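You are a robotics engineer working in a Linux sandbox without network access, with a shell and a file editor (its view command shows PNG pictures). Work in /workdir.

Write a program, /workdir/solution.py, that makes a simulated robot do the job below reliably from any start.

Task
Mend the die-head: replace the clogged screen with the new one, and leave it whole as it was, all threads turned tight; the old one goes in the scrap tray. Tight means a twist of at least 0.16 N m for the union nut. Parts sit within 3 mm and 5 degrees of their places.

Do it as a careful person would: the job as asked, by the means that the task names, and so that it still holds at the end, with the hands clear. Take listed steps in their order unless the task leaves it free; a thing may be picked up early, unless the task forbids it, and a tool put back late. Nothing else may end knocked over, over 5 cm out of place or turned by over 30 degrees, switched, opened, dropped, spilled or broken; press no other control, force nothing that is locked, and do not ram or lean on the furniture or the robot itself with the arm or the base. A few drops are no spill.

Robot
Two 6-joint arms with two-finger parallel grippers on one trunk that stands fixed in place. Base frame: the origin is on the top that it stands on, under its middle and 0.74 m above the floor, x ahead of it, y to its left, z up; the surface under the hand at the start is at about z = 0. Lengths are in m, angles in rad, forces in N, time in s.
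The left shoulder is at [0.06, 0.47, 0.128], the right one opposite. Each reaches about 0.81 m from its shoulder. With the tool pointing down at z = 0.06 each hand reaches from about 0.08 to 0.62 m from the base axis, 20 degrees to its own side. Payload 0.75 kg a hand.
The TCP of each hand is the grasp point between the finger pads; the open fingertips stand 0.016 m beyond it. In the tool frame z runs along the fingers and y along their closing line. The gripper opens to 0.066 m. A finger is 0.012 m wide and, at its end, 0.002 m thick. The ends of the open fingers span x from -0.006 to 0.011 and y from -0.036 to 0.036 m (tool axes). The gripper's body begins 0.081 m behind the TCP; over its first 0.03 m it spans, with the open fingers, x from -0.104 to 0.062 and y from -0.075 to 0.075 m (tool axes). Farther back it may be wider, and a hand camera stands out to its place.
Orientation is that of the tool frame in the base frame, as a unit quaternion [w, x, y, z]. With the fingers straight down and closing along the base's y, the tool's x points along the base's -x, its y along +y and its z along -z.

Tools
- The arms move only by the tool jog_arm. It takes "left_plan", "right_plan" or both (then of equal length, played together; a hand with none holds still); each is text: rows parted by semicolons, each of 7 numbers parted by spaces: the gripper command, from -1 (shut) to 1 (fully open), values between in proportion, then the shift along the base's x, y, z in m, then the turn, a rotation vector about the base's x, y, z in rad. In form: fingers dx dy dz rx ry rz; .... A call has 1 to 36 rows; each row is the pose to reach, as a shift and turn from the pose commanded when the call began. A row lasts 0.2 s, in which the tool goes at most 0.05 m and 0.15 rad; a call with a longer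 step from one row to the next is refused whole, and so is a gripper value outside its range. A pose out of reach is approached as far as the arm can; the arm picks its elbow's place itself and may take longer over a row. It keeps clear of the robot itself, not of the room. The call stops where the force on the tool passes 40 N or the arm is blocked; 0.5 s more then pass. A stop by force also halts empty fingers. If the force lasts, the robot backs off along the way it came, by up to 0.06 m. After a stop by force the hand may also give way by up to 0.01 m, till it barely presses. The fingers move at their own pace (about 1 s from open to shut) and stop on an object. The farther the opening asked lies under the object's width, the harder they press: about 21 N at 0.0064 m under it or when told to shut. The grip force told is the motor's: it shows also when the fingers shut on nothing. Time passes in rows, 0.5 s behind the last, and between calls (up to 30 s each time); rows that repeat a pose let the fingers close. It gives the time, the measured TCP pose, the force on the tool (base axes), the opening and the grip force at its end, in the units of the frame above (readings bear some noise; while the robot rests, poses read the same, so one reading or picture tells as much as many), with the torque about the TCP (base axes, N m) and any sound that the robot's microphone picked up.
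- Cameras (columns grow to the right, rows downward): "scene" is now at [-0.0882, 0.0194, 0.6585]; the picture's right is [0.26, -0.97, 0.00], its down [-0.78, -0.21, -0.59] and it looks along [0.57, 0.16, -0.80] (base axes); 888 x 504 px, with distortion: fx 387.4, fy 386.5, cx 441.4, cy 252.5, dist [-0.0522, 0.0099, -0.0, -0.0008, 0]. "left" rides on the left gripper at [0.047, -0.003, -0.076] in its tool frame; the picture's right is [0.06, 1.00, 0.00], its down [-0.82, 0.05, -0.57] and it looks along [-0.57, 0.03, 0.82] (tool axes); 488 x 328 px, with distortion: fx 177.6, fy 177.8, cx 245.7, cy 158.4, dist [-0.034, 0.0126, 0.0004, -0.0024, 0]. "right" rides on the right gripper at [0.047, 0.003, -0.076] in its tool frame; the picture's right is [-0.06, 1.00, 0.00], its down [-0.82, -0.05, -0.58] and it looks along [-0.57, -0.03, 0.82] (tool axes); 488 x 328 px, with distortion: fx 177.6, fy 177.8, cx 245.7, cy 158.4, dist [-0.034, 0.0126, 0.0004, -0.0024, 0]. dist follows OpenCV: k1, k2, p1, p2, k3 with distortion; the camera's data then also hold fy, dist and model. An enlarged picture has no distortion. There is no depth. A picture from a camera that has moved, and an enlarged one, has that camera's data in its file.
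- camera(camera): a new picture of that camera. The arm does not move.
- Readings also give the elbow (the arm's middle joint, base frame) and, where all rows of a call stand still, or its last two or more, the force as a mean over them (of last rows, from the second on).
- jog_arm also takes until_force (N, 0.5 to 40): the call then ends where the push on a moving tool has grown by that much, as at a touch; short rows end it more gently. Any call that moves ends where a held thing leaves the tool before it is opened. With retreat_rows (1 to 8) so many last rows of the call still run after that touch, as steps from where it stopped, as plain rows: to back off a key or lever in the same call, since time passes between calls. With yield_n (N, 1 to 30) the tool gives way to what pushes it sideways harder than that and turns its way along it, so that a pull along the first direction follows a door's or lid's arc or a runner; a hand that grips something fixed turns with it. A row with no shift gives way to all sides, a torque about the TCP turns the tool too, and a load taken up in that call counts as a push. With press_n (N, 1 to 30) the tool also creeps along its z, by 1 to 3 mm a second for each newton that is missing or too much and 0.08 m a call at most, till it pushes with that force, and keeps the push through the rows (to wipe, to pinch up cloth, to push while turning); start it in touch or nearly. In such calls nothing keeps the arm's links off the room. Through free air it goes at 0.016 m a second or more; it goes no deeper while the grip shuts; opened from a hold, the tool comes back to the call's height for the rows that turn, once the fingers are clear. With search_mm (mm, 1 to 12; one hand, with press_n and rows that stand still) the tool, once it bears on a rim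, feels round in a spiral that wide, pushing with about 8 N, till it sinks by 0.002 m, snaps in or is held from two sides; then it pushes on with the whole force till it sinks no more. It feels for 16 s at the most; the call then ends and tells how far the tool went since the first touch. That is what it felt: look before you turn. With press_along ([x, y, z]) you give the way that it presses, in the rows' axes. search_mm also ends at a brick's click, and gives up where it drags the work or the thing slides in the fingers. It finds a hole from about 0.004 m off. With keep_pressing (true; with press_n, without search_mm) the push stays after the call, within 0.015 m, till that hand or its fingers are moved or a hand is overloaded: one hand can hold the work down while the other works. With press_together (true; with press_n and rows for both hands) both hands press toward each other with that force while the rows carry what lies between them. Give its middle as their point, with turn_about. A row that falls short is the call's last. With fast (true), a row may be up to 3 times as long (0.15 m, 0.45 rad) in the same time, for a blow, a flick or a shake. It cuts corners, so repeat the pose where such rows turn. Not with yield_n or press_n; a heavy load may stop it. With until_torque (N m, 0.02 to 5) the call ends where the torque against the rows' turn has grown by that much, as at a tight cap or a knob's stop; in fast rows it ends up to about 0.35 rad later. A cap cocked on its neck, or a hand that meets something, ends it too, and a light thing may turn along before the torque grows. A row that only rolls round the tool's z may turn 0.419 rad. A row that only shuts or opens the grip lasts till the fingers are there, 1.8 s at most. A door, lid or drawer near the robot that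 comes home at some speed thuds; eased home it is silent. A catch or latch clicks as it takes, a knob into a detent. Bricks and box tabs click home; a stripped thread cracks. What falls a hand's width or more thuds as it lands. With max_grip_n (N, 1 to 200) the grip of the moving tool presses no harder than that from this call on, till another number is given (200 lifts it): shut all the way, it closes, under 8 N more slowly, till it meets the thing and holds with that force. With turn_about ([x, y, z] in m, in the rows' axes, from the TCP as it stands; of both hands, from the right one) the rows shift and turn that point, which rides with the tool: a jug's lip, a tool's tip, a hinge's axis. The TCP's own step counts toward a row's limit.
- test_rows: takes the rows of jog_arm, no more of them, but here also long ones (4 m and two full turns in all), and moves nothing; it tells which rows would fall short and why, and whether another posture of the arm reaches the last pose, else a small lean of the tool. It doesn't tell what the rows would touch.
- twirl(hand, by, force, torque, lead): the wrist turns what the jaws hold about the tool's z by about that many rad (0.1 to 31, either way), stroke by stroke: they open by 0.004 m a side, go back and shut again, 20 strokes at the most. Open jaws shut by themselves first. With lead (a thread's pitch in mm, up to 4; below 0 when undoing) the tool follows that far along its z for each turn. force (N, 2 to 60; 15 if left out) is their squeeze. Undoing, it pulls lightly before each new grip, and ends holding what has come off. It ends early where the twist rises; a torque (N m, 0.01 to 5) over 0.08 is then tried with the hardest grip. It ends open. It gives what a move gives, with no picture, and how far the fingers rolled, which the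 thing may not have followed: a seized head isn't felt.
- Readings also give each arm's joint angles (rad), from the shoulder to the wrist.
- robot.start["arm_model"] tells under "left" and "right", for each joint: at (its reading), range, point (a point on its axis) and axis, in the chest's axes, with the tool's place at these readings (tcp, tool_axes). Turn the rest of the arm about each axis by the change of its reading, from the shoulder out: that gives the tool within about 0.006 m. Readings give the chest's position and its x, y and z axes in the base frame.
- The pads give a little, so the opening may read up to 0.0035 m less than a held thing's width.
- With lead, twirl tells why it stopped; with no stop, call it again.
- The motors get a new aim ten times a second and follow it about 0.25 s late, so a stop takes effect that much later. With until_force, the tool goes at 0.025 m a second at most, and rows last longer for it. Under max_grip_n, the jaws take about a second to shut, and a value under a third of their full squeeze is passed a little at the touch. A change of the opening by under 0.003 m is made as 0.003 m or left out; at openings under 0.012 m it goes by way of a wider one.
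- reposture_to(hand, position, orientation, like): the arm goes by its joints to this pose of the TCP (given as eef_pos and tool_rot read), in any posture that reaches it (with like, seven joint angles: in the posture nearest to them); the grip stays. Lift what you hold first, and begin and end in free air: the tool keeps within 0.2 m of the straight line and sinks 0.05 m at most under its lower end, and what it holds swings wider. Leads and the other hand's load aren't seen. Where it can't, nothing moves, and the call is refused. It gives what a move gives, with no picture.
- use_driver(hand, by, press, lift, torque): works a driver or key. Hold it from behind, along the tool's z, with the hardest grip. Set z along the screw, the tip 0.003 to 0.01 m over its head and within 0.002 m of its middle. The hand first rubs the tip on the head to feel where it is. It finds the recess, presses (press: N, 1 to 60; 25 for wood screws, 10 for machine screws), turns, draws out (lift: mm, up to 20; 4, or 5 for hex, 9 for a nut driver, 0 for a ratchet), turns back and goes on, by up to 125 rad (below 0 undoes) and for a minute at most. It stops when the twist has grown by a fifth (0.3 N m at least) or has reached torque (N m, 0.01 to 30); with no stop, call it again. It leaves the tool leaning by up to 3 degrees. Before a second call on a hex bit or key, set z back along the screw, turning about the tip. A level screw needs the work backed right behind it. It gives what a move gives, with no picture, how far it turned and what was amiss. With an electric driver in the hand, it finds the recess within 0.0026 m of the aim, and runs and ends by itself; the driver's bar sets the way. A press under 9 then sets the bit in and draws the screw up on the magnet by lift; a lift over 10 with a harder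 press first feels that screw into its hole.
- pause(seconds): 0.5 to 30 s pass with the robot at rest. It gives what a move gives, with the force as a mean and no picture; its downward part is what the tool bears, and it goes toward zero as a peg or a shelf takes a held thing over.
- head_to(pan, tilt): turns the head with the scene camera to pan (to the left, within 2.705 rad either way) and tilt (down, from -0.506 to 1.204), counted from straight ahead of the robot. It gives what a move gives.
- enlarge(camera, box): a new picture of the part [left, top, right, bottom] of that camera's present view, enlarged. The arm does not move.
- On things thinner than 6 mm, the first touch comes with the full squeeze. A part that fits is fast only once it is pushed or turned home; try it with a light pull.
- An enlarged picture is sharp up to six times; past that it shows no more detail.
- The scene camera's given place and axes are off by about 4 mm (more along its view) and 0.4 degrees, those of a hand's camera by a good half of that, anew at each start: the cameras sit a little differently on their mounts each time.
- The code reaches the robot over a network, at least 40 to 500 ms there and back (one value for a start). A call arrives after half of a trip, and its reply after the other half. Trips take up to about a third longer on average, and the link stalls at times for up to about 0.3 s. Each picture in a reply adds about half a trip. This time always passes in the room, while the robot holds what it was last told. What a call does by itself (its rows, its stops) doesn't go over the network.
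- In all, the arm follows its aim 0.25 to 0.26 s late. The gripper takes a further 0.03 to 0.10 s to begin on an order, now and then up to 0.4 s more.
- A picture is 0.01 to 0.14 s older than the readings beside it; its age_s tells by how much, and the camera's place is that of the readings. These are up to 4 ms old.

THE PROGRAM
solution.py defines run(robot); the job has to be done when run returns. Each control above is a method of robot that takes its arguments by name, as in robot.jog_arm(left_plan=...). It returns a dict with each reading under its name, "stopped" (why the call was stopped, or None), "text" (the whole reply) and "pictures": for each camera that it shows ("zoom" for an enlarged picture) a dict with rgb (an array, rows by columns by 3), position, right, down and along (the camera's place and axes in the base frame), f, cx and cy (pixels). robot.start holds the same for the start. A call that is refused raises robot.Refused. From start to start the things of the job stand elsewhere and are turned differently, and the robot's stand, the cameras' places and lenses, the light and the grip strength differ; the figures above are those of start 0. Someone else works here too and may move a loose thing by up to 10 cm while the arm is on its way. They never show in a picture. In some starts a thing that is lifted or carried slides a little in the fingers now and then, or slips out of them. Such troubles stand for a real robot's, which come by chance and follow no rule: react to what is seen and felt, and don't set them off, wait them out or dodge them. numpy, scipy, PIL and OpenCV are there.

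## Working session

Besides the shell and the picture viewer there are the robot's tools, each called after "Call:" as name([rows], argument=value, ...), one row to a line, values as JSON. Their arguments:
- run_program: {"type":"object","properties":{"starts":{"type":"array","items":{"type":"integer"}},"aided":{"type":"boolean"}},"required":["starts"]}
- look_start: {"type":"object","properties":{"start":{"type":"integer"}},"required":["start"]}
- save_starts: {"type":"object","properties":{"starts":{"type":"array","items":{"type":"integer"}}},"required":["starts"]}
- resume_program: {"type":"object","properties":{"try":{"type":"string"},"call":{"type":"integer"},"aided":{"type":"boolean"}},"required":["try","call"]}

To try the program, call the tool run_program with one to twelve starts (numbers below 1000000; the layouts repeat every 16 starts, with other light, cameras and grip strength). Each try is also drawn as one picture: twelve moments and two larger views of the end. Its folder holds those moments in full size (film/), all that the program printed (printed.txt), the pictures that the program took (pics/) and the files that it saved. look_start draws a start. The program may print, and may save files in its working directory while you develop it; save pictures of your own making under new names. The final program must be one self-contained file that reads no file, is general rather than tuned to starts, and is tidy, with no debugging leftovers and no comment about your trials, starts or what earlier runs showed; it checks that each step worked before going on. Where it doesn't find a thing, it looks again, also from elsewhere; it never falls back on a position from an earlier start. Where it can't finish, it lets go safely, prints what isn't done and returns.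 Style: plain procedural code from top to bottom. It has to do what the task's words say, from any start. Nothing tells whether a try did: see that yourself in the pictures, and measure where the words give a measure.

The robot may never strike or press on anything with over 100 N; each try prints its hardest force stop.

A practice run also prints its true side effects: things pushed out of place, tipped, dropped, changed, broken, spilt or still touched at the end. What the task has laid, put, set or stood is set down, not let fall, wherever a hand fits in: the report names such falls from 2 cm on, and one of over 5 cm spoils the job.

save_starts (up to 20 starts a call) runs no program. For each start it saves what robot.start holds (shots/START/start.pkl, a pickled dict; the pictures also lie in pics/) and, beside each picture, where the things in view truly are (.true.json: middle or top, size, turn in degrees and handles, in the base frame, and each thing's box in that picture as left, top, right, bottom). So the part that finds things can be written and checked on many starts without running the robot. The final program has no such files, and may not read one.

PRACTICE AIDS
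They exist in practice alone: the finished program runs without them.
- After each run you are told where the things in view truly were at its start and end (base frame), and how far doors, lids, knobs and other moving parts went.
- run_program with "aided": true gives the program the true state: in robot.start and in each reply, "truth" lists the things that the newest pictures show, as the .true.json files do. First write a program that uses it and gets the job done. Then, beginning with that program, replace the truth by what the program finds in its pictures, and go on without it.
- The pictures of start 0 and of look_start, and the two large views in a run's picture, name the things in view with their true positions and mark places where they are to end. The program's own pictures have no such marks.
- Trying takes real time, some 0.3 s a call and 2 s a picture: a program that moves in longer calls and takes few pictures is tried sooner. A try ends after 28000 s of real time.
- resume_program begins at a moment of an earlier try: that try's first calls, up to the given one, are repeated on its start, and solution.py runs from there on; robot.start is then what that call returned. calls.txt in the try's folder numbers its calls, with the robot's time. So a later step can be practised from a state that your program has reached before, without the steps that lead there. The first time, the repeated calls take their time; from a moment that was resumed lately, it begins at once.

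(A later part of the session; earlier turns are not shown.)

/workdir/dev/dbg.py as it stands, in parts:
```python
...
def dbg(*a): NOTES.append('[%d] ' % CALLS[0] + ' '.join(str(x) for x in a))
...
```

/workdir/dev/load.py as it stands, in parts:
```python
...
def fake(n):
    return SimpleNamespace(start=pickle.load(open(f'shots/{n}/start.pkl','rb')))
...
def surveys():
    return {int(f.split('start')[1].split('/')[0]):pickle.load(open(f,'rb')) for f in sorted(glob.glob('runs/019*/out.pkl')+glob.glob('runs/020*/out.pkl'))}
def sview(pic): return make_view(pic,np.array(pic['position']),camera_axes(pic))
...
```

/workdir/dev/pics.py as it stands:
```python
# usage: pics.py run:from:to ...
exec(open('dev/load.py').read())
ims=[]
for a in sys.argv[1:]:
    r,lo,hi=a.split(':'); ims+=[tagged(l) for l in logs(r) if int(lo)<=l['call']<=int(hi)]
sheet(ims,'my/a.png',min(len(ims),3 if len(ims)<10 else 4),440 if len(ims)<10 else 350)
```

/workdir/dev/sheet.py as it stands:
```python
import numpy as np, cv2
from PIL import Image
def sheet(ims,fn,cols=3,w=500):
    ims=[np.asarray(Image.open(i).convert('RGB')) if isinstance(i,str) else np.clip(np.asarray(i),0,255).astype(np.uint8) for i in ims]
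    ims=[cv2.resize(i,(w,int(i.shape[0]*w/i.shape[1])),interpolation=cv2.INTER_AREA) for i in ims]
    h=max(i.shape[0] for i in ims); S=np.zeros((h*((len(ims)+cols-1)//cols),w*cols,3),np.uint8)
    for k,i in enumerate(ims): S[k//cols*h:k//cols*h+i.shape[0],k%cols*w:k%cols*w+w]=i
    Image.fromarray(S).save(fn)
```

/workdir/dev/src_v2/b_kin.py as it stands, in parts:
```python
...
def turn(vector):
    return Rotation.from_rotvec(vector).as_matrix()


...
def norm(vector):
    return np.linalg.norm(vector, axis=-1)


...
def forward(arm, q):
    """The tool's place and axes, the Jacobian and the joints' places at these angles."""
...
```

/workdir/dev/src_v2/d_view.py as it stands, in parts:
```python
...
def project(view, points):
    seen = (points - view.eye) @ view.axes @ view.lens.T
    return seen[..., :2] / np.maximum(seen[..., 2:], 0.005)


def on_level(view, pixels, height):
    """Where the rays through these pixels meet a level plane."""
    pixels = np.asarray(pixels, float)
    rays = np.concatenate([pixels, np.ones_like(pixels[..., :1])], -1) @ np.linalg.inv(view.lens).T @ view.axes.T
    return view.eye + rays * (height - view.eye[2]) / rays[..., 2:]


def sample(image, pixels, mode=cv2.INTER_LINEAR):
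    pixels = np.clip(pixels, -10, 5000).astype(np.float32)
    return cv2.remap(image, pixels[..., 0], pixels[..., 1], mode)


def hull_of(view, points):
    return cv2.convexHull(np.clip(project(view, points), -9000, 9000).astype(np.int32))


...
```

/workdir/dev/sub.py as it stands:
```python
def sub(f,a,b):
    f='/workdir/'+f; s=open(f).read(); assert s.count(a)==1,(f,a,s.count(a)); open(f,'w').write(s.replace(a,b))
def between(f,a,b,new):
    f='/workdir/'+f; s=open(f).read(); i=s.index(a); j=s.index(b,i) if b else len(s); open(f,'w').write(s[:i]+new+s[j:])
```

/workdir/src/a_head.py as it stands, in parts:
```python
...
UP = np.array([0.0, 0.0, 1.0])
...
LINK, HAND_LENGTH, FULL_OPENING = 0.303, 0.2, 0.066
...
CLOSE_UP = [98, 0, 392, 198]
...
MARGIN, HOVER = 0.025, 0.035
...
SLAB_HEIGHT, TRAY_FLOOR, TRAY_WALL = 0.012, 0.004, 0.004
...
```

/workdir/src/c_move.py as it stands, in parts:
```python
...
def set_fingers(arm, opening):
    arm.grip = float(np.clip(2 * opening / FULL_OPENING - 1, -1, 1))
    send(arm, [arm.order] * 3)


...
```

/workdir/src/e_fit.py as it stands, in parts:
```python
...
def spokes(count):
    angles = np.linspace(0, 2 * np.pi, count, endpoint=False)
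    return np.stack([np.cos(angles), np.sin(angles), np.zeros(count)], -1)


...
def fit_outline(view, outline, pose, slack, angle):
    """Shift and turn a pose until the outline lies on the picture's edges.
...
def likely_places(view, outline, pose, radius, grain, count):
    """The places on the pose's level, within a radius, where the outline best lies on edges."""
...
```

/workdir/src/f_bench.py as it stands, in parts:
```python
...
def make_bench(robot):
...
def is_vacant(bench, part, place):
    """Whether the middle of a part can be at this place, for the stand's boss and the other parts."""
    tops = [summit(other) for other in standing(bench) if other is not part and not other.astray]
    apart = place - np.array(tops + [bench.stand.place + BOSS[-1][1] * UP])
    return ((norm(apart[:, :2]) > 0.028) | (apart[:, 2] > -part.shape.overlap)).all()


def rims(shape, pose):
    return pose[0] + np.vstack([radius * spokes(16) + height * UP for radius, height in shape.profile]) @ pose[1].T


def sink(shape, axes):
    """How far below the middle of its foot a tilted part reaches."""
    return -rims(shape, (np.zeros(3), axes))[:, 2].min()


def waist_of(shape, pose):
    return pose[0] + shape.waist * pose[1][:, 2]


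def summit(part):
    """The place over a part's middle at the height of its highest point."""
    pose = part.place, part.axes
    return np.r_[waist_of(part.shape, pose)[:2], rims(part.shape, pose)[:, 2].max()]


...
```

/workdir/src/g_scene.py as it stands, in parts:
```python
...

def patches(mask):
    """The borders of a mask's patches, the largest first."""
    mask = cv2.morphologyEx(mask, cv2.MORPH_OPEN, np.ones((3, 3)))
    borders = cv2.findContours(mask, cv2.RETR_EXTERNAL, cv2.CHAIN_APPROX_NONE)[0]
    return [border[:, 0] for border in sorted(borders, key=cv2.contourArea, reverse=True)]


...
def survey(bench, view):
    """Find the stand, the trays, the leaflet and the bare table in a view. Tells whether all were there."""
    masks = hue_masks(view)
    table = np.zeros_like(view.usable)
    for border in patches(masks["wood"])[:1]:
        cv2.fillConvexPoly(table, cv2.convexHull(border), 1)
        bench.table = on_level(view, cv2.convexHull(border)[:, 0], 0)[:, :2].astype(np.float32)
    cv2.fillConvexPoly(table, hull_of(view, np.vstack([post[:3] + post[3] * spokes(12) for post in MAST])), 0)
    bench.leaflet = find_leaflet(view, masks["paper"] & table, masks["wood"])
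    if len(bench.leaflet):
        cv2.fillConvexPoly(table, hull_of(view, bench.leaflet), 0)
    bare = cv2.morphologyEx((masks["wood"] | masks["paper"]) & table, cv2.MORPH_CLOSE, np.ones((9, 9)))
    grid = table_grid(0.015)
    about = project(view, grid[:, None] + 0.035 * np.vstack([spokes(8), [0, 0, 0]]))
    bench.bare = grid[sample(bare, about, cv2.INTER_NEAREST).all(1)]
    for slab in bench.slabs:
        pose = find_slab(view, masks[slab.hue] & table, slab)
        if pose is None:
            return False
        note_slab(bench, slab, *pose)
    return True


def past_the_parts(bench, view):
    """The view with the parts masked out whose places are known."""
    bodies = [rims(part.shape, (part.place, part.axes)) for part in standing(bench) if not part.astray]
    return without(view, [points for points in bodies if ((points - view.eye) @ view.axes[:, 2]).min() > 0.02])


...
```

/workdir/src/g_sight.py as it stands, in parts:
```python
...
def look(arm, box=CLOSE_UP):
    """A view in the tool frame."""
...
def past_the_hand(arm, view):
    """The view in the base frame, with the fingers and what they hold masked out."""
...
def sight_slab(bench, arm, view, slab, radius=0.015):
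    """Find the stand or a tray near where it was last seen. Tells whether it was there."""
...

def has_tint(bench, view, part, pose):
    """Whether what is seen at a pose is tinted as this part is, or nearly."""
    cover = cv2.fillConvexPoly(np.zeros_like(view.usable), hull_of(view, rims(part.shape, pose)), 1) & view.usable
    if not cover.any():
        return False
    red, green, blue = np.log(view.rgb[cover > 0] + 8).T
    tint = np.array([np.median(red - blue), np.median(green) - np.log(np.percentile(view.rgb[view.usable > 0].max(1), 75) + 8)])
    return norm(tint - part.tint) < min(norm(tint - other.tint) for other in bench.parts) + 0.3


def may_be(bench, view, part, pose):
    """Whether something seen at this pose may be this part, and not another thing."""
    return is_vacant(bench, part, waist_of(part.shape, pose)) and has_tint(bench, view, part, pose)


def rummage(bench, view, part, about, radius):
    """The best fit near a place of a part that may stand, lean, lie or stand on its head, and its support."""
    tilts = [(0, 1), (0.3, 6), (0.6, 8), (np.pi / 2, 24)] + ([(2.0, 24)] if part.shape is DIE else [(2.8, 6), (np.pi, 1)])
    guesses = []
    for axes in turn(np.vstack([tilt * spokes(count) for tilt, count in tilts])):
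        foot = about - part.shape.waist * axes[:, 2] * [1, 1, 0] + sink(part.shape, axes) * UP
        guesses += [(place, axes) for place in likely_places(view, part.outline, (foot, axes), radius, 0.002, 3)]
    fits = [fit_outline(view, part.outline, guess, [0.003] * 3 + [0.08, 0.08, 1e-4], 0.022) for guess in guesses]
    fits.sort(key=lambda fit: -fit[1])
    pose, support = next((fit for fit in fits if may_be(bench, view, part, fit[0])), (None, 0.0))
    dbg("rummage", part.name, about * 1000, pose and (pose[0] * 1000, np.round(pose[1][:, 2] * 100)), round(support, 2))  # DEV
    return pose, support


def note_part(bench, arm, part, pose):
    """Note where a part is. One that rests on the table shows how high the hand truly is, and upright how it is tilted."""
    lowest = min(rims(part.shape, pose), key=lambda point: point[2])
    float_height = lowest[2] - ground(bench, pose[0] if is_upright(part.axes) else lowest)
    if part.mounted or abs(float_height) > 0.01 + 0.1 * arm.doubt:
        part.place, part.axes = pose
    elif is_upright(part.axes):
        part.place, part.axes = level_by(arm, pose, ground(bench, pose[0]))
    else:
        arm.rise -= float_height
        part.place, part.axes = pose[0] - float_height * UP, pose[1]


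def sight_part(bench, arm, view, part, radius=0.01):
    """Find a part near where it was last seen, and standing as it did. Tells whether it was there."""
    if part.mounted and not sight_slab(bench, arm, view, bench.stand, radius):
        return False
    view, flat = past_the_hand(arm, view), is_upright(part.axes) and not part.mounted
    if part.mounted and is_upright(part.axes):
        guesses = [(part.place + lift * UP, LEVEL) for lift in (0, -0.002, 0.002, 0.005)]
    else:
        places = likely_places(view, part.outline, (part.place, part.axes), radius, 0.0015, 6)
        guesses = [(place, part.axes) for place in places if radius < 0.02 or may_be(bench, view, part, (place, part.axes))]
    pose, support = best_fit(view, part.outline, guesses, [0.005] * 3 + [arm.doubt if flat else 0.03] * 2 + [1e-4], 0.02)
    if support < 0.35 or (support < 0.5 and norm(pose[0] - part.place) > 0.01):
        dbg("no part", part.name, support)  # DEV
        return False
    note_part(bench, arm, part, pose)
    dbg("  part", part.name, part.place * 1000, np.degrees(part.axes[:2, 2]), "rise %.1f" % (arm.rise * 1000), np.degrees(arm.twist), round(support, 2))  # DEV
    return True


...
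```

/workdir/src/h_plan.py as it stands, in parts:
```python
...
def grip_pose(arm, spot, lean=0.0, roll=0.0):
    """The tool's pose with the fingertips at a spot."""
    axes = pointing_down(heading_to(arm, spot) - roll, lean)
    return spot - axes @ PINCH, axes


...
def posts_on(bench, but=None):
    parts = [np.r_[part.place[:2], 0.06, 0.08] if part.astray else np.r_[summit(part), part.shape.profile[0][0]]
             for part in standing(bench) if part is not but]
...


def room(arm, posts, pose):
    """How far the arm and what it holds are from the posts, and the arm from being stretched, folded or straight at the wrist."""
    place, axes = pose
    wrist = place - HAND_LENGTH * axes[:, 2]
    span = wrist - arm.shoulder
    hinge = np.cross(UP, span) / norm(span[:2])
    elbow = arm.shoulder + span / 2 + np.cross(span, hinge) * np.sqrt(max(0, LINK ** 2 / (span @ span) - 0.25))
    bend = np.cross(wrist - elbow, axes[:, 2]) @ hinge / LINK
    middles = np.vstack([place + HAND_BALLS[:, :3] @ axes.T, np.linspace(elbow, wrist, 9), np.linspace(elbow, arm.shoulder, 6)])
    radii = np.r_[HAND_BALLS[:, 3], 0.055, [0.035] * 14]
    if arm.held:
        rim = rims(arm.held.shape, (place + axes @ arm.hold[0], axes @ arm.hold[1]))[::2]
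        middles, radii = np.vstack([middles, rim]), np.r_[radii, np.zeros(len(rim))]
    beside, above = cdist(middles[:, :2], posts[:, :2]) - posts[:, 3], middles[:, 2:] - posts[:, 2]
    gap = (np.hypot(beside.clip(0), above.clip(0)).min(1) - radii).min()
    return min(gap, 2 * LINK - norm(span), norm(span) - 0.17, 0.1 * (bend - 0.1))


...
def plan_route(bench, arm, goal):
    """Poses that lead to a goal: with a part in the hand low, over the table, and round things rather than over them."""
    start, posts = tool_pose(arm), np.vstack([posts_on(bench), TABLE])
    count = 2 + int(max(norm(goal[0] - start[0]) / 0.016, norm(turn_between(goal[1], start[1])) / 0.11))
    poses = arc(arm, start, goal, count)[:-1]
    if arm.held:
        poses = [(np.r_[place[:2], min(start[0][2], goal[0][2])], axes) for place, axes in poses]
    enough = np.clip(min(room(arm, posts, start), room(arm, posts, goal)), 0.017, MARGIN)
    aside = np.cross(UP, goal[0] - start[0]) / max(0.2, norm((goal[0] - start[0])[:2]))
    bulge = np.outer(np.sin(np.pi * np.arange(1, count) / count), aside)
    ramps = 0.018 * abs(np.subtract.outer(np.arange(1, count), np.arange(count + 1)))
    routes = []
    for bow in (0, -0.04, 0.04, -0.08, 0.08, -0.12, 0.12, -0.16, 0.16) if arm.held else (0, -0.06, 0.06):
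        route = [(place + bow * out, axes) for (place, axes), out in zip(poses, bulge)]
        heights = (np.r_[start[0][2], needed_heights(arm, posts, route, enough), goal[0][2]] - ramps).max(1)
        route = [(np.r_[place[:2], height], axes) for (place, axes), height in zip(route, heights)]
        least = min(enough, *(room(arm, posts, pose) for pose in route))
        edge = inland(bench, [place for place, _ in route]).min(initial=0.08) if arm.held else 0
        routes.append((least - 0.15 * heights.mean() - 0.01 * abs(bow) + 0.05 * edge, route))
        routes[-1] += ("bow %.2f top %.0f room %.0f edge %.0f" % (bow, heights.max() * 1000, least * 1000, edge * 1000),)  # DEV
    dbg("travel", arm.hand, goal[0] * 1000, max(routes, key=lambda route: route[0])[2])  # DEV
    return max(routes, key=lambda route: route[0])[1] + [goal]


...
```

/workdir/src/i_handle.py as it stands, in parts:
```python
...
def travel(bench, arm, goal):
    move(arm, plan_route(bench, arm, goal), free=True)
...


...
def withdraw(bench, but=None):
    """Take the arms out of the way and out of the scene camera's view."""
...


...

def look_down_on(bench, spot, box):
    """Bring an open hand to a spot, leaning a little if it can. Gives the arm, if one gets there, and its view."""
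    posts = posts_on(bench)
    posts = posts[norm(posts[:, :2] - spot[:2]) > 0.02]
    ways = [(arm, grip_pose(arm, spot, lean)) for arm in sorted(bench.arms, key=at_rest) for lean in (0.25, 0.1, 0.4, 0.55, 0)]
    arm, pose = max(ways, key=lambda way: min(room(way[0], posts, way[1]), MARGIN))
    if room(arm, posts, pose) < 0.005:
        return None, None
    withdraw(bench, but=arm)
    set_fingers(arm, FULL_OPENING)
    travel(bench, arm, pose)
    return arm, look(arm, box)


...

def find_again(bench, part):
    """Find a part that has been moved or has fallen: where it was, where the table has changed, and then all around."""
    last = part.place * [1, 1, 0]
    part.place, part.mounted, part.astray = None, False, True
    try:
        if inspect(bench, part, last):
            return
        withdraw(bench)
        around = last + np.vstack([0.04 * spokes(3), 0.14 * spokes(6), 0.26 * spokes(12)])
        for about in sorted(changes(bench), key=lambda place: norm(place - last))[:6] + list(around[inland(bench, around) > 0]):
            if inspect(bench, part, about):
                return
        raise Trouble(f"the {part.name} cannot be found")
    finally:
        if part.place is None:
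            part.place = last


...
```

```bash
cd /workdir; cat > dev/n.sh <<'E'
#!/bin/bash
# n.sh run from to [all]
f=/workdir/runs/$1/notes.txt
awk -F'[][]' -v a=$2 -v b=$3 '$2>=a && $2<=b' $f | { if [ -z "$4" ]; then grep -v " settle \| scene \| slab "; else cat; fi; } | sed 's/array(//g; s/  */ /g; s/\[ /[/g' | cut -c1-180
E
chmod +x dev/n.sh; dev/n.sh 025_start1 20 75; echo; dev/n.sh 025_start6 20 70
```

```text
[21] part new screen [607.1 -291.9 4. ] [-0. 0.] rise 3.8 [0.6 -0.5 0. ] 0.74
[21] aim [-0.6 0.3 -0.2]
[22] shut t 32.9 p [607.9 -292.6 27. ] F [-13.5, -4.3, 0.8] open 0.037 27.2
[22] truth [('new screen', [0.609, -0.293, 0.015], -160.0, 0)]
[24] held [6.1 -0.1 22. ] [-17.3 0. ] 0.78 0.037
[24] travel right [399.4 -20.6 48.8] bow 0.00 top 49 room 21 edge 80
[26] held [6.1 -0.1 22.3] [-17.6 0. ] 0.74 0.037
[27] down -6.3 [399.5 -20.1 5.2] [0.9, 1.5, 2.8]
[28] down -4.9 [399.6 -20.1 3.6] [-2.0, -4.2, 4.8]
[29] down -2.0 [400.5 -19. 3.5] [-0.6, -2.4, 6.7]
[33] part new screen [400.1 -21. 0. ] [-0. -0.] rise 0.5 [0.8 -0.1 0. ] 0.7
[33] truth [('new screen', [0.4, -0.023, 0.011], 166.0, 0)]
[34] way new screen left 0.30000000000000004 0.0 [490. 355. 0.] ease 34 True
[34] travel right [308.5 -546.9 220. ] bow 0.00 top 216 room 25 edge 0
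[36] travel left [399.7 -20.5 72.6] bow -0.06 top 212 room 25 edge 0
[39] no part new screen 0.2397581203490373
[39] no part new screen 0.3052526222778166
[39] MISHAP the new screen is not where it was
[39] truth [('new screen', [0.4, -0.023, 0.011], 166.0, 0)]
[39] ===== fetch_new_screen 1 t 69.8
[42] travel left [308.5 546.7 220. ] bow 0.00 top 217 room 25 edge 0
[48] travel left [400.2 -21.1 89.6] bow -0.06 top 215 room 25 edge 0
[51] rummage new screen [400.1 -21. 6. ] ([465.3, -63. , 23.9]), [-39., -87., 29.])) 0.49
[52] travel left [459.4 -66.3 87.3] bow 0.00 top 88 room 25 edge 0
[54] rummage new screen [462.2 -70. 5.9] ([471.4, -82.1, 24.5]), [55., 83., -8.])) 0.36
[54] travel left [308.5 546.7 220. ] bow -0.06 top 217 room 25 edge 0
[58] changes [[590.4 -809.6 12. ]
[59] travel left [392.2 -22.5 89.6] bow 0.00 top 216 room 25 edge 0
[62] rummage new screen [392.1 -22.3 6. ] ([438.2, -27.4, 13.4]), [62., -36., 70.])) 0.51
[63] travel left [441.8 -28.5 78.8] bow 0.00 top 86 room 25 edge 0
[65] rummage new screen [443.2 -30.3 0.1] ([445.8, -27.1, 9.5]), [57., -38., 73.])) 0.35
[65] travel left [308.5 546.7 220. ] bow 0.00 top 216 room 25 edge 0
[68] travel right [605.9 -289.6 89.6] bow 0.00 top 216 room 25 edge 0
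[70] rummage new screen [605.7 -289.7 6. ] ([625.7, -333. , 23.6]), [-24., 94., -23.])) 0.58
[71] travel right [624. -325.4 83.5] bow 0.00 top 88 room 25 edge 0
[73] rummage new screen [623.8 -325.4 1.7] ([634.2, -337.2, 19.2]), [-34., 94., -8.])) 0.32
[74] travel right [588.5 -808.4 89.4] bow 0.00 top 89 room 25 edge 0

[20] part new screen [496.7 -313.8 4. ] [0. -0.] rise 1.8 [0.9 0. -0. ] 0.76
[20] aim [-0. 0.1 -1.3]
[21] shut t 33.4 p [497.3 -312.5 27.6] F [-1.4, -1.2, 3.6] open 0.0369 24.7
[21] truth [('new screen', [0.496, -0.313, 0.015], -97.0, 0)]
[23] held [5.5 -0.1 23.6] [-11.8 -0. ] 0.78 0.0369
[23] travel right [400.2 -4.5 50.2] bow 0.00 top 50 room 21 edge 80
[25] held [5.4 -0.2 23.2] [-11.2 0.1] 0.75 0.0369
[26] down -7.8 [400. -6. 2.5] [0.8, 2.0, 2.4]
[27] down -9.3 [399.7 -6.4 -2. ] [-2.2, -1.7, 2.9]
[28] down -6.1 [400.9 -4.8 -1.8] [3.9, 4.6, 6.8]
[32] part new screen [399.9 -6.1 0. ] [-0. 0.] rise 5.2 [0.9 -0. -0. ] 0.72
[32] truth [('new screen', [0.399, -0.004, 0.011], -62.0, 0)]
[33] way new screen left 0.2 0.0 [460. 385. 0.] ease 36 True
[33] travel right [308.3 -547. 220. ] bow 0.00 top 216 room 25 edge 0
[36] travel left [400.5 -7. 72.5] bow 0.00 top 212 room 25 edge 0
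[39] part new screen [394.3 -11.2 0. ] [-0. 0.] rise -0.6 [0.6 4.2 0. ] 0.76
[41] part new screen [395.8 -12.1 0. ] [0. -0.] rise -3.5 [1.1 3.3 0. ] 0.73
[41] aim [0.1 -2. 0.5]
[43] part new screen [395.2 -12.5 0. ] [-0. -0.] rise -2.7 [0.9 3.2 0. ] 0.77
[43] aim [-0.7 -0.1 -1.1]
[44] shut t 78.6 p [396.1 -14.6 23.6] F [-5.7, 8.7, -0.4] open 0.0369 24.7
[44] truth [('new screen', [0.399, -0.005, 0.011], -63.0, 0)]
[46] held [6.8 0.2 22.8] [-11.5 -0.2] 0.8 0.0369
[46] travel left [462. 384.5 49.7] bow 0.12 top 50 room 21 edge 80
[47] !! jog_arm stopped in row 7 (left hand): the held thing left the tool; the commanded pose is now the measured one []
[47] MISHAP the new screen has slipped from the hand
[47] truth [('new screen', [0.38, 0.048, 0.011], -60.0, 0)]
[47] ===== fetch_new_screen 1 t 84.3
[53] travel left [308.3 546.6 220. ] bow 0.00 top 216 room 25 edge 0
[58] travel left [364.7 90. 89.6] bow -0.06 top 208 room 25 edge 0
[60] rummage new screen [364.6 90.2 6. ] ([378.1, 41.9, -1.6]), [-1., 0., 100.])) 0.82
[61] travel left [378.2 41.8 61.1] bow 0.00 top 85 room 25 edge 0
[63] rummage new screen [378.1 41.9 0. ] ([375.8, 41. , -0.3]), [0., 0., 100.])) 0.81
[63] part new screen [376. 41. -0.] [0. 0.] rise -2.3 [1. 3.2 0. ] 0.81
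[63] way new screen left 0.0 -0.30000000000000004 [460. 385. 0.] ease 38 True
[64] travel left [379.4 38.5 72. ] bow 0.00 top 70 room 25 edge 0
[66] no part new screen 0.21116646022471797
[66] no part new screen 0.24694001074099253
[66] MISHAP the new screen is not where it was
[66] truth [('new screen', [0.38, 0.048, 0.011], -60.0, 0)]
[66] ===== fetch_new_screen 2 t 146.1
[69] travel left [308.3 546.6 220. ] bow 0.00 top 217 room 25 edge 0
```

```bash
cd /workdir; python dev/pics.py 025_start1:39:39 025_start1:51:54 025_start6:66:66 025_start1:58:58 025_start1:8:8 && echo ok; grep -A7 "changes" runs/025_start1/notes.txt | head -8
```

```text
ok
[58] changes [[ 590.4 -809.6   12. ]
 [ 392.1  -22.3   12. ]
 [ 605.7 -289.7   12. ]
 [ 581.   790.5   12. ]
 [ 572.1  815.    12. ]
 [ 692.4  861.4   12. ]
 [ 736.5  910.3   12. ]
 [ 735.9 -906.4   12. ]] [1546.5, 716.5, 601.5, 469.5, 91.0, 59.5, 41.0, 32.5, 20.5, 20.5, 19.0, 10.0, 10.0, 6.0, 5.5, 5.5, 4.0, 4.0, 4.0, 3.0, 2.0, 2.0]
```

View /workdir/my/a.png

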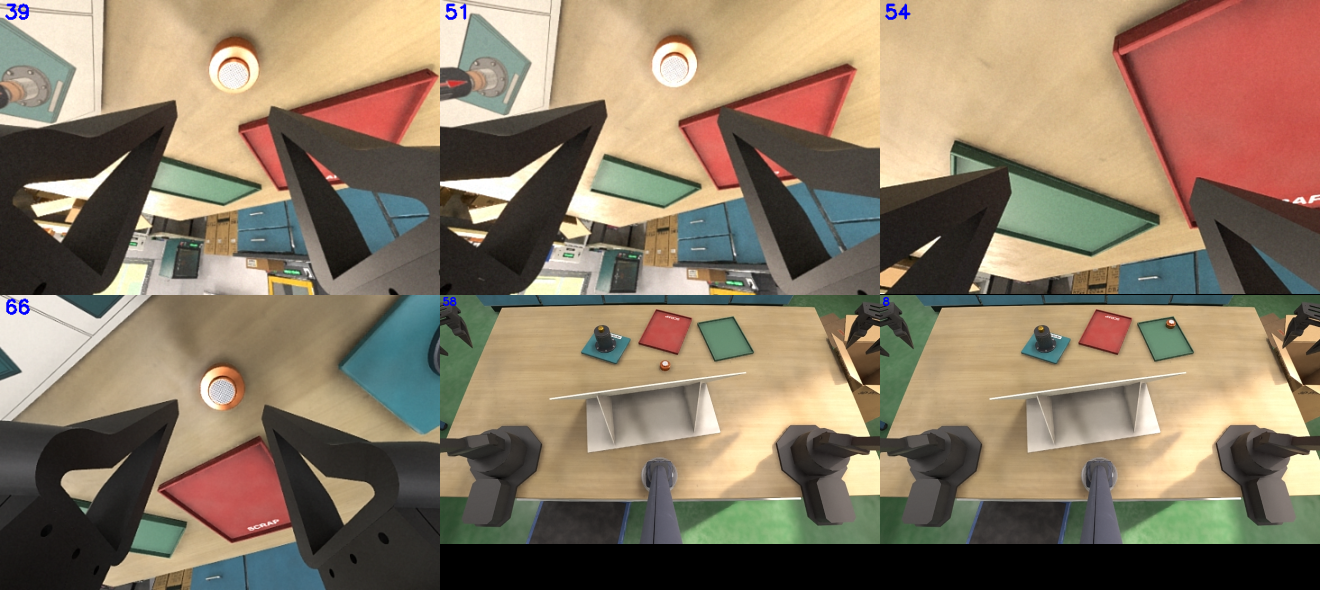

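```bash
cd /workdir; grep -n MISHAP runs/025_start13/notes.txt | head -5; dev/n.sh 025_start13 24 62 | head -24; n=$(grep "MISHAP the union nut has sl" runs/025_start13/notes.txt | sed 's/^\[\([0-9]*\).*/\1/'); dev/n.sh 025_start13 $((n-3)) $((n+62))
```

```text
26:[23] MISHAP the new screen has slipped from the hand
217:[181] MISHAP the left hand does not get where it is sent
222:[182] MISHAP the union nut has slipped from the hand
302:[244] MISHAP the left hand does not get where it is sent
395:[294] MISHAP the union nut is lost from sight
[29] travel left [308.4 546.9 220. ] bow 0.00 top 218 room 24 edge 0
[35] travel left [63.8 -142.9 89.4] bow 0.00 top 212 room 25 edge 0
[38] rummage new screen [63.9 -145.2 6. ] ([63.8, -142.7, 3.1]), [1., -1., 100.])) 0.81
[39] travel left [63.9 -143. 65.8] bow 0.00 top 81 room 25 edge 0
[41] rummage new screen [63.9 -142.8 2.7] ([64.5, -142.4, 3.6]), [-0., -1., 100.])) 0.75
[41] part new screen [64.3 -142.7 4. ] [-0. -0.] rise 0.2 [-1.2 0.7 -0. ] 0.75
[41] way new screen left 0.30000000000000004 0.0 [220. 175. 0.] ease 30 True
[42] travel left [64.3 -142.1 76.6] bow 0.00 top 71 room 25 edge 0
[44] part new screen [64.2 -142.8 4. ] [-0. 0.] rise 0.3 [-1.2 0.7 -0. ] 0.78
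[46] part new screen [64.5 -143. 4. ] [-0. 0.] rise -0.1 [-1.1 0.9 -0. ] 0.83
[46] aim [0.7 -0.2 2.5]
[48] part new screen [64.4 -143.2 4. ] [0. -0.] rise -0.5 [-1.1 0.9 -0. ] 0.82
[48] aim [-0.5 0.1 0.8]
[49] shut t 104.7 p [65.9 -142.7 24.8] F [-0.1, 1.6, 4.7] open 0.0372 21.5
[49] truth [('new screen', [0.065, -0.143, 0.015], -102.0, 0)]
[51] held [5.7 0. 20.2] [-16.6 0.2] 0.8 0.0372
[51] travel left [219.7 175.3 47. ] bow 0.00 top 47 room 21 edge 80
[53] held [5.6 0.1 20.7] [-16.9 0.1] 0.67 0.0372
[54] down -1.7 [220.9 175.3 4.7] [-0.5, -1.3, 2.5]
[55] down -2.6 [221. 175.3 0.8] [0.9, -1.1, 3.3]
[56] down -1.8 [221. 175.1 -1.4] [1.7, -0.9, 2.9]
[57] down 0.8 [221.8 173.8 -1.7] [-0.6, 0.6, 10.6]
[61] part new screen [221.8 174.8 0. ] [0. -0.] rise 1.0 [-1. 0.9 -0. ] 0.72
[61] truth [('new screen', [0.221, 0.174, 0.011], -74.0, 0)]
[180] held [3.2 -0.4 57.4] [0.3 0.5] 0.83 0.0547
[180] travel left [222.3 292.3 83.3] bow 0.16 top 181 room 20 edge 80
[181] MISHAP the left hand does not get where it is sent
[181] truth [('union nut', [0.1, 0.35, 0.103], -36.0, 34)]
[181] ===== take_apart 1 t 333.4
[181] travel left [222.4 307.4 87.3] bow 0.00 top 100 room 24 edge 80
[182] !! jog_arm stopped in row 3 (left hand): the held thing left the tool; the commanded pose is now the measured one []
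[182] MISHAP the union nut has slipped from the hand
[182] truth [('union nut', [0.098, 0.337, 0.037], -16.0, 70)]
[182] ===== take_apart 2 t 335.1
[188] travel left [308.4 546.9 220. ] bow 0.00 top 218 room 25 edge 0
[193] travel left [64.1 390.9 113. ] bow 0.00 top 213 room 25 edge 0
[195] rummage union nut [63.8 395.2 6. ] ([140.2, 342.4, 35.8]), [-99., -14., -1.])) 0.82
[196] travel left [106.4 334.9 104.4] bow 0.00 top 109 room 25 edge 0
[198] rummage union nut [105.5 337.4 7.8] ([105.2, 313.8, 38.7]), [-20., 98., -9.])) 0.44
[198] travel left [308.4 546.9 220. ] bow 0.00 top 215 room 25 edge 0
[201] changes [[102.8 319.3 12. ]
[202] travel left [102.8 319.1 215.6] bow 0.00 top 220 room 25 edge 0
[204] rummage union nut [102.8 319.3 6. ] ([98.9, 371.9, 32.3]), [12., -98., 15.])) 0.72
[204] rummage union nut [67.3 250.2 30. ] ([35.9, 280.9, 51. ]), [85., -53., 6.])) 0.4
[204] rummage union nut [67.3 250.2 42. ] ([63.9, 299. , 67.9]), [23., -97., -5.])) 0.34
[204] rummage union nut [67.3 250.2 54. ] None 0.0
[204] rummage union nut [67.3 250.2 66. ] None 0.0
[204] rummage union nut [67.3 250.2 78. ] None 0.0
[204] rummage union nut [67.3 250.2 90. ] None 0.0
[204] rummage union nut [67.3 250.2 102. ] ([67.3, 231.7, 119.1]), [46., 47., 76.])) 0.24
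[205] travel left [103.2 337.3 110.1] bow 0.00 top 203 room 25 edge 0
[207] rummage union nut [103.1 337.5 5.1] ([88.2, 351.6, 74.8]), [27., -17., -95.])) 0.43
[208] travel left [67.9 215.4 215.6] bow 0.00 top 207 room 25 edge 0
[210] rummage union nut [67.9 215.6 6. ] ([141.9, 120.2, 36.3]), [-99., 9., -11.])) 0.64
[210] rummage union nut [72.5 245.7 30. ] ([49.8, 232.1, 100.4]), [27., 17., -95.])) 0.32
[210] rummage union nut [72.5 245.7 42. ] None 0.0
[210] rummage union nut [72.5 245.7 54. ] ([46.4, 229.2, 72.7]), [41., 34., 85.])) 0.43
[210] rummage union nut [72.5 245.7 66. ] ([91.5, 237.2, 96.4]), [-100., 6., 3.])) 0.62
[210] rummage union nut [72.5 245.7 78. ] ([93.8, 239.7, 105.3]), [-100., 8., 2.])) 0.65
[210] rummage union nut [72.5 245.7 90. ] ([58.7, 288.7, 114.5]), [-3., -100., 4.])) 0.5
[210] rummage union nut [72.5 245.7 102. ] ([62.9, 291.7, 130.1]), [-5., -100., 2.])) 0.47
[211] travel left [59. 242.4 215.6] bow 0.00 top 216 room 25 edge 0
[213] rummage union nut [59. 242.6 78.1] None 0.0
[214] travel left [40.1 194.2 215.6] bow 0.00 top 216 room 25 edge 0
[216] rummage union nut [40.2 194.4 6. ] ([73.4, 206.8, 33.4]), [-100., 7., 2.])) 0.66
[216] rummage union nut [73.5 243.9 30. ] ([60.7, 209.5, 45.3]), [2., 61., 79.])) 0.37
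[216] rummage union nut [73.5 243.9 42. ] ([34.2, 212.8, 69.2]), [71., 71., 3.])) 0.34
[216] rummage union nut [73.5 243.9 54. ] ([50.2, 218.9, 66.4]), [48., 25., 84.])) 0.43
[216] rummage union nut [73.5 243.9 66. ] ([37.4, 228.3, 92.5]), [100., -3., 8.])) 0.58
[216] rummage union nut [73.5 243.9 78. ] ([33.1, 232.8, 105.2]), [100., -2., 10.])) 0.63
[216] rummage union nut [73.5 243.9 90. ] ([26.7, 237.3, 117.4]), [100., -4., 6.])) 0.62
[216] rummage union nut [73.5 243.9 102. ] ([27.1, 241.4, 130.1]), [100., -6., 0.])) 0.7
[217] travel left [62. 239.2 215.6] bow 0.00 top 217 room 25 edge 0
[219] rummage union nut [62. 239.4 102.6] None 0.0
[220] travel left [218.9 141.9 113.6] bow 0.00 top 208 room 25 edge 0
[222] rummage union nut [218.8 142.1 6. ] ([213. , 102.5, 25.5]), [-6., -60., 80.])) 0.63
[223] travel left [210.9 81.2 132.6] bow 0.00 top 129 room 25 edge 0
[225] rummage union nut [210.8 81.4 8.9] None 0.0
[226] travel left [124.4 719.4 113.6] bow 0.00 top 133 room 25 edge 0
[229] rummage union nut [124.4 719.2 6. ] ([49.4, 798.8, 34.2]), [100., -7., -5.])) 0.38
[230] travel left [62.5 -149.7 113.4] bow 0.00 top 113 room 25 edge 0
[233] rummage union nut [62.5 -151.9 6. ] ([64.7, -170.6, 34.2]), [-77., 64., -1.])) 0.47
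[234] travel left [38. -145.8 103.2] bow 0.00 top 108 room 25 edge 0
[236] rummage union nut [37.9 -148.1 5.9] None 0.0
[237] travel left [105.2 392.9 113.3] bow -0.06 top 113 room 25 edge 0
[239] rummage union nut [103.8 395.2 6. ] ([20.6, 318.8, 36.7]), [97., 22., -13.])) 0.66
[240] travel left [54.5 326.2 105.3] bow 0.00 top 110 room 25 edge 0
[242] rummage union nut [54.5 326.4 1.8] ([79. , 307.2, 29.3]), [-100., 3., -5.])) 0.4
[243] travel left [42.2 425.9 113. ] bow 0.00 top 112 room 21 edge 0
[244] MISHAP the left hand does not get where it is sent
[244] truth [('union nut', [0.098, 0.337, 0.037], -15.0, 70)]
[244] ===== take_apart 3 t 642.2
```

```bash
cd /workdir; python dev/pics.py 025_start13:195:210 && echo ok; python - <<'E'
exec(open('dev/load.py').read())
np.set_printoptions(precision=2)
for r in ('025_start13',):
    b=make_bench(SimpleNamespace(start=pickle.load(open(f'runs/{r}/first.pkl','rb')))); n=0
    for (c,h,q,load,reach,stick,before,want,way,sag,fr,lead,free) in pickle.load(open(f'runs/{r}/moves.pkl','rb')):
        a=getattr(b,h); p,R=forward(a,want)[:2]; p2,R2=forward(a,q)[:2]
        if norm(p-p2)>.012 or c in (193,237): print(r,c,'want',want,p,'got',q,p2,R2[:,2],'reach %.3f'%reach)
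E
grep -n "^181\|^ *181" runs/025_start13/calls.txt | cut -c1-200
```

```text
ok
025_start13 181 want [ 0.84 -0.26  2.35 -0.01  1.05  0.01] [0.22 0.29 0.08] got [ 1.19 -0.86  2.61  0.03  1.33 -0.04] [0.1  0.36 0.12] [-0.   -0.07 -1.  ] reach 0.120
025_start13 244 want [ 1.97 -1.16  2.7  -0.    1.61  0.02] [0.04 0.43 0.11] got [ 1.83 -1.06  2.69 -0.    1.42  0.01] [0.04 0.39 0.11] [-0.02 -0.09 -1.  ] reach 0.086
025_start13 247 want [ 1.78 -0.97  2.55 -0.01  1.37  0.1 ] [0.04 0.35 0.15] got [ 1.79 -0.87  2.55 -0.03  1.18  0.24] [0.03 0.31 0.14] [-0.04 -0.28 -0.96] reach 0.164
025_start13 248 want [-0.3  -0.32  1.93 -0.    1.54  0.  ] [0.31 0.55 0.22] got [-0.12 -0.43  2.03 -0.04  1.45  0.32] [0.3  0.51 0.22] [ 0.09  0.05 -0.99] reach 0.247
025_start13 510 want [ 2.18 -1.32  2.74 -0.02  1.97  2.99] [0.08 0.49 0.11] got [ 0.61 -1.14  2.69 -0.21  1.44  0.91] [0.15 0.46 0.12] [ 0.25  0.08 -0.97] reach 0.093
025_start13 513 want [ 0.31 -0.84  2.45 -0.02  1.27  0.1 ] [0.22 0.42 0.17] got [ 0.23 -0.52  2.25  0.16  1.18 -0.56] [0.29 0.39 0.18] [ 0.2  -0.2  -0.96] reach 0.247
025_start13 514 want [-0.29 -0.32  1.93 -0.01  1.54  0.01] [0.31 0.55 0.22] got [-0.21 -0.11  1.69  0.12  1.58 -0.4 ] [0.38 0.51 0.23] [ 0.01 -0.12 -0.99] reach 0.323
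025_start13 666 want [ 0.66 -0.99  2.7  -0.01  1.44  0.03] [0.12 0.43 0.1 ] got [ 0.7  -0.98  2.68 -0.01  1.39  0.03] [0.13 0.41 0.1 ] [ 0.04 -0.02 -1.  ] reach 0.090
025_start13 672 want [ 2.94 -0.91  2.67 -0.01  1.4   0.03] [-0.03  0.45  0.1 ] got [ 2.26 -0.95  2.65  0.02  1.32 -0.26] [-0.01  0.38  0.12] [-0.09 -0.09 -0.99] reach 0.113
025_start13 675 want [ 1.82 -0.86  2.47  0.11  1.3  -0.3 ] [-0.    0.32  0.16] got [ 1.64 -0.71  2.39  0.17  1.13 -0.1 ] [0.01 0.26 0.18] [-0.18 -0.32 -0.93] reach 0.216
025_start13 676 want [-0.29 -0.32  1.93 -0.01  1.54  0.01] [0.31 0.55 0.22] got [ 0.03 -0.36  1.94 -0.1   1.49  0.75] [0.32 0.48 0.23] [ 0.07  0.1  -0.99] reach 0.264
181:181 333.4 s jog_arm
```

View /workdir/my/a.png

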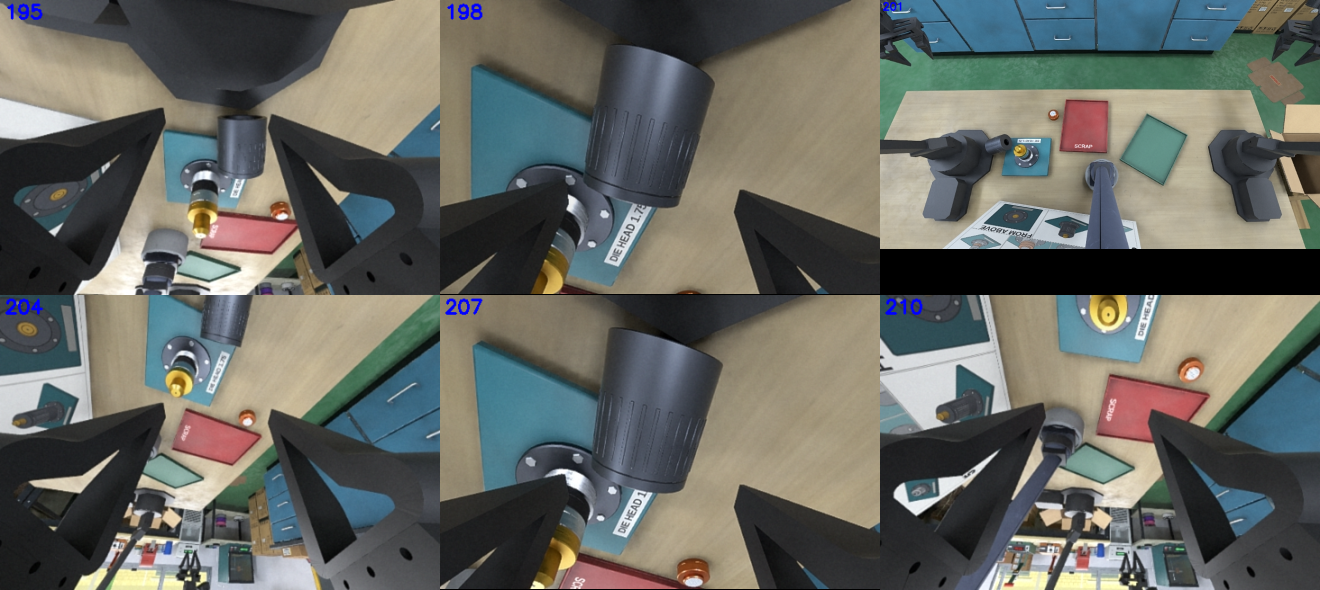

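```bash
cd /workdir; python - <<'E'
exec(open('dev/sub.py').read())
sub('src/h_plan.py',"    return min(gap, 2 * LINK - norm(span), norm(span) - 0.17, 0.1 * (bend - 0.1))\n",
"    from_base = min(norm((place - arm.shoulder)[:2]) - 0.17, norm(span[:2]) - 0.14)\n    return min(gap, from_base, 2 * LINK - norm(span), 0.1 * (bend - 0.1))\n")
sub('src/h_plan.py',"least - 0.15 * heights.mean() - 0.01 * abs(bow)","least - 0.15 * heights.mean() - 0.2 * bow ** 2")
between('src/g_sight.py','def has_tint','def note_part','''def has_tint(bench, view, part, pose):
    """Whether what is seen at a pose is tinted like this part, or nearly."""
    cover = cv2.fillConvexPoly(np.zeros_like(view.usable), hull_of(view, rims(part.shape, pose)), 1) & view.usable
    if not cover.any():
        return False
    red, green, blue = np.log(view.rgb[cover > 0] + 8).T
    light = np.log(np.percentile(view.rgb[view.usable > 0].max(1), 75) + 8)
    tint = np.array([np.percentile(red - blue, 70), np.median(green) - light])
    return norm(tint - part.tint) < min(norm(tint - other.tint) for other in bench.parts) + 0.3


def likeliest(bench, view, part, fits):
    """The fit that is most likely this part: well borne out, in full view, of its tint, and where no other thing is."""
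    best, most = (None, 0.0), 0.0
    for pose, support in sorted(fits, key=lambda fit: -fit[1]):
        if support > most and is_vacant(bench, part, waist_of(part.shape, pose)):
            support *= min(1, sample(view.usable, project(view, rims(part.shape, pose))[None], cv2.INTER_NEAREST).mean() / 0.6)
            worth = support * (1 if has_tint(bench, view, part, pose) else 0.8)
            if worth > most:
                best, most = (pose, support), worth
    return best


def rummage(bench, view, part, about, radius, steps):
    """The best fit near a place of a part that may be tilted any way, tried in so many steps to a half turn."""
    tilts = [tilt * spokes(max(1, round(2 * steps * np.sin(tilt)))) for tilt in np.linspace(0, np.pi, steps + 1)]
    fits = []
    for axes in turn(np.vstack(tilts)):
        foot = about - part.shape.waist * axes[:, 2] * [1, 1, 0] + sink(part.shape, axes) * UP
        for place in likely_places(view, part.outline, (foot, axes), radius, 0.002, 2):
            fits.append(fit_outline(view, part.outline, (place, axes), [0.003] * 3 + [0.1, 0.1, 1e-4], 0.025))
    pose, support = likeliest(bench, view, part, fits)  # DEV
    dbg("rummage", part.name, about * 1000, pose and (pose[0] * 1000, np.round(pose[1][:, 2] * 100)), round(support, 2))  # DEV
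    return likeliest(bench, view, part, fits)


''')
between('src/g_sight.py',"        places = likely_places(view, part.outline, (part.place, part.axes), radius, 0.0015, 6)","    if support < 0.35",'''        guesses = [(place, part.axes) for place in likely_places(view, part.outline, (part.place, part.axes), radius, 0.0015, 8)]
    slack = [0.005] * 3 + [arm.doubt if flat else 0.03] * 2 + [1e-4]
    pose, support = likeliest(bench, view, part, [fit_outline(view, part.outline, guess, slack, 0.02) for guess in guesses])
''')
between('src/i_handle.py','def look_down_on','def find_again','''def look_down_on(bench, target, height, box):
    """Point an open hand at a place from a height, leaning a little if it can. Gives the arm, if one gets there, and its view."""
    posts, ways = posts_on(bench), []
    for arm, lean in product(sorted(bench.arms, key=at_rest), (0.25, 0.1, 0.4, 0.55, 0, -0.2, -0.4)):
        place, axes = grip_pose(arm, target, lean)
        ways.append((arm, (place + (height - target[2]) * axes[:, 2] / axes[2, 2], axes)))
    arm, pose = max(ways, key=lambda way: min(room(way[0], posts, way[1]), 0.02))
    if room(arm, posts, pose) < 0.005:
        return None, None
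    withdraw(bench, but=arm)
    set_fingers(arm, FULL_OPENING)
    travel(bench, arm, pose)
    return arm, look(arm, box)


def inspect(bench, part, about):
    """Look for a part from above a place, and then from close by to see how it lies. Tells whether it was there."""
    at_stand = norm((about - bench.stand.place)[:2]) < 0.09
    seats = np.arange(part.seat, part.seat + part.shape.overlap + 0.004, 0.018) if at_stand else []
    clear = max(seats, default=0) + max(part.shape.height, part.shape.width) + HOVER
    arm, view = look_down_on(bench, np.r_[about[:2], part.shape.waist], clear, None)
    if arm is None:
        return False
    if at_stand:
        sight_slab(bench, arm, view, bench.stand, 0.03)
    view = past_the_hand(arm, view)
    fits = [rummage(bench, past_the_parts(bench, view), part, np.r_[about[:2], SLAB_HEIGHT / 2], 0.09, 6)]
    fits += [rummage(bench, view, part, bench.stand.place + seat * UP, 0.016, 6) for seat in seats]
    pose, support = max(fits, key=lambda fit: fit[1])
    if support < 0.4:
        return False
    middle, heights = waist_of(part.shape, pose), rims(part.shape, pose)[:, 2]
    if norm((middle - bench.stand.place)[:2]) > 0.08:
        clear = max(heights.max(), part.shape.height, part.shape.width) + MARGIN
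    arm, view = look_down_on(bench, middle, clear, CLOSE_UP)
    if arm is None:
        return False
    pose, support = rummage(bench, past_the_hand(arm, view), part, np.r_[middle[:2], max(0, heights.min())], 0.02, 12)
    if support > 0.5:
        part.place, part.axes = pose
        part.mounted, part.astray = norm((summit(part) - bench.stand.place)[:2]) < 0.02, False
        sight_part(bench, arm, view, part)
    return support > 0.5


''')
between('src/g_scene.py','''    for border in patches(masks["wood"])[:1]:''','''    cv2.fillConvexPoly(table, hull_of(view, np.vstack([post''','''    borders = patches(masks["wood"], 25)
    if not borders:
        return False
    hull = cv2.convexHull(np.vstack([each for each in borders if cv2.contourArea(each) > 0.15 * cv2.contourArea(borders[0])]))
    bench.table = on_level(view, hull[:, 0], 0)[:, :2].astype(np.float32)
    cv2.fillConvexPoly(table, cv2.convexHull(patches(masks["wood"])[0]), 1)
''')
sub('src/g_scene.py','''def patches(mask):
    """The borders of a mask's patches, the largest first."""
    mask = cv2.morphologyEx(mask, cv2.MORPH_OPEN, np.ones((3, 3)))''','''def patches(mask, width=3):
    """The borders of a mask's patches where they are so many pixels wide, the largest first."""
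    mask = cv2.morphologyEx(mask, cv2.MORPH_OPEN, np.ones((width, width)))''')
E
cat > dev/t12.py <<'E'
exec(open('dev/load.py').read())
S=surveys(); ims=[]
for n,o in S.items():
    b=make_bench(fake(n)); v=sview(o['scene']); ok=survey(b,v); im=np.clip(v.rgb,0,255).astype(np.uint8).copy()
    cv2.polylines(im,[project(v,np.pad(b.table,[(0,0),(0,1)])).astype(np.int32)],True,(255,0,0),3); ims.append(im); print(n,ok,b.table.min(0)*100,b.table.max(0)*100,end=';')
sheet(ims[:16],'my/a.png',4,380)
E
python dev/t12.py
```

```text
16 True [ -6.2 -91.4] [72.8 68.2];17 True [ -6.1 -86.1] [74.5 69.7];18 True [  -6.2 -114.8] [74.4 72.1];19 True [ -6.4 -95. ] [73.1 74.5];20 True [ -6.2 -96.1] [75.4 71.6];21 True [  -5.9 -113.3] [75.4 69.6];22 True [  -6.3 -114.3] [73.9 70. ];23 True [ -5.6 -78.7] [75.9 81.1];24 True [ -6.  -98.8] [74.8 69.6];25 True [ -5.8 -96. ] [73.9 68.6];26 True [ -11.3 -102.6] [69.3 65.9];27 True [ -6.3 -84.2] [73.4 70.3];28 True [ -6.1 -90.4] [73.7 68.9];29 True [-17.9 -65.7] [33.9 80.4];30 True [  -5.9 -109.7] [73.9 69.6];31 True [ -6.3 -98.5] [74.6 71. ];45 True [-21.2 -88.1] [50.7 81.8];61 True [-17.  -64.9] [34.1 79. ];
```

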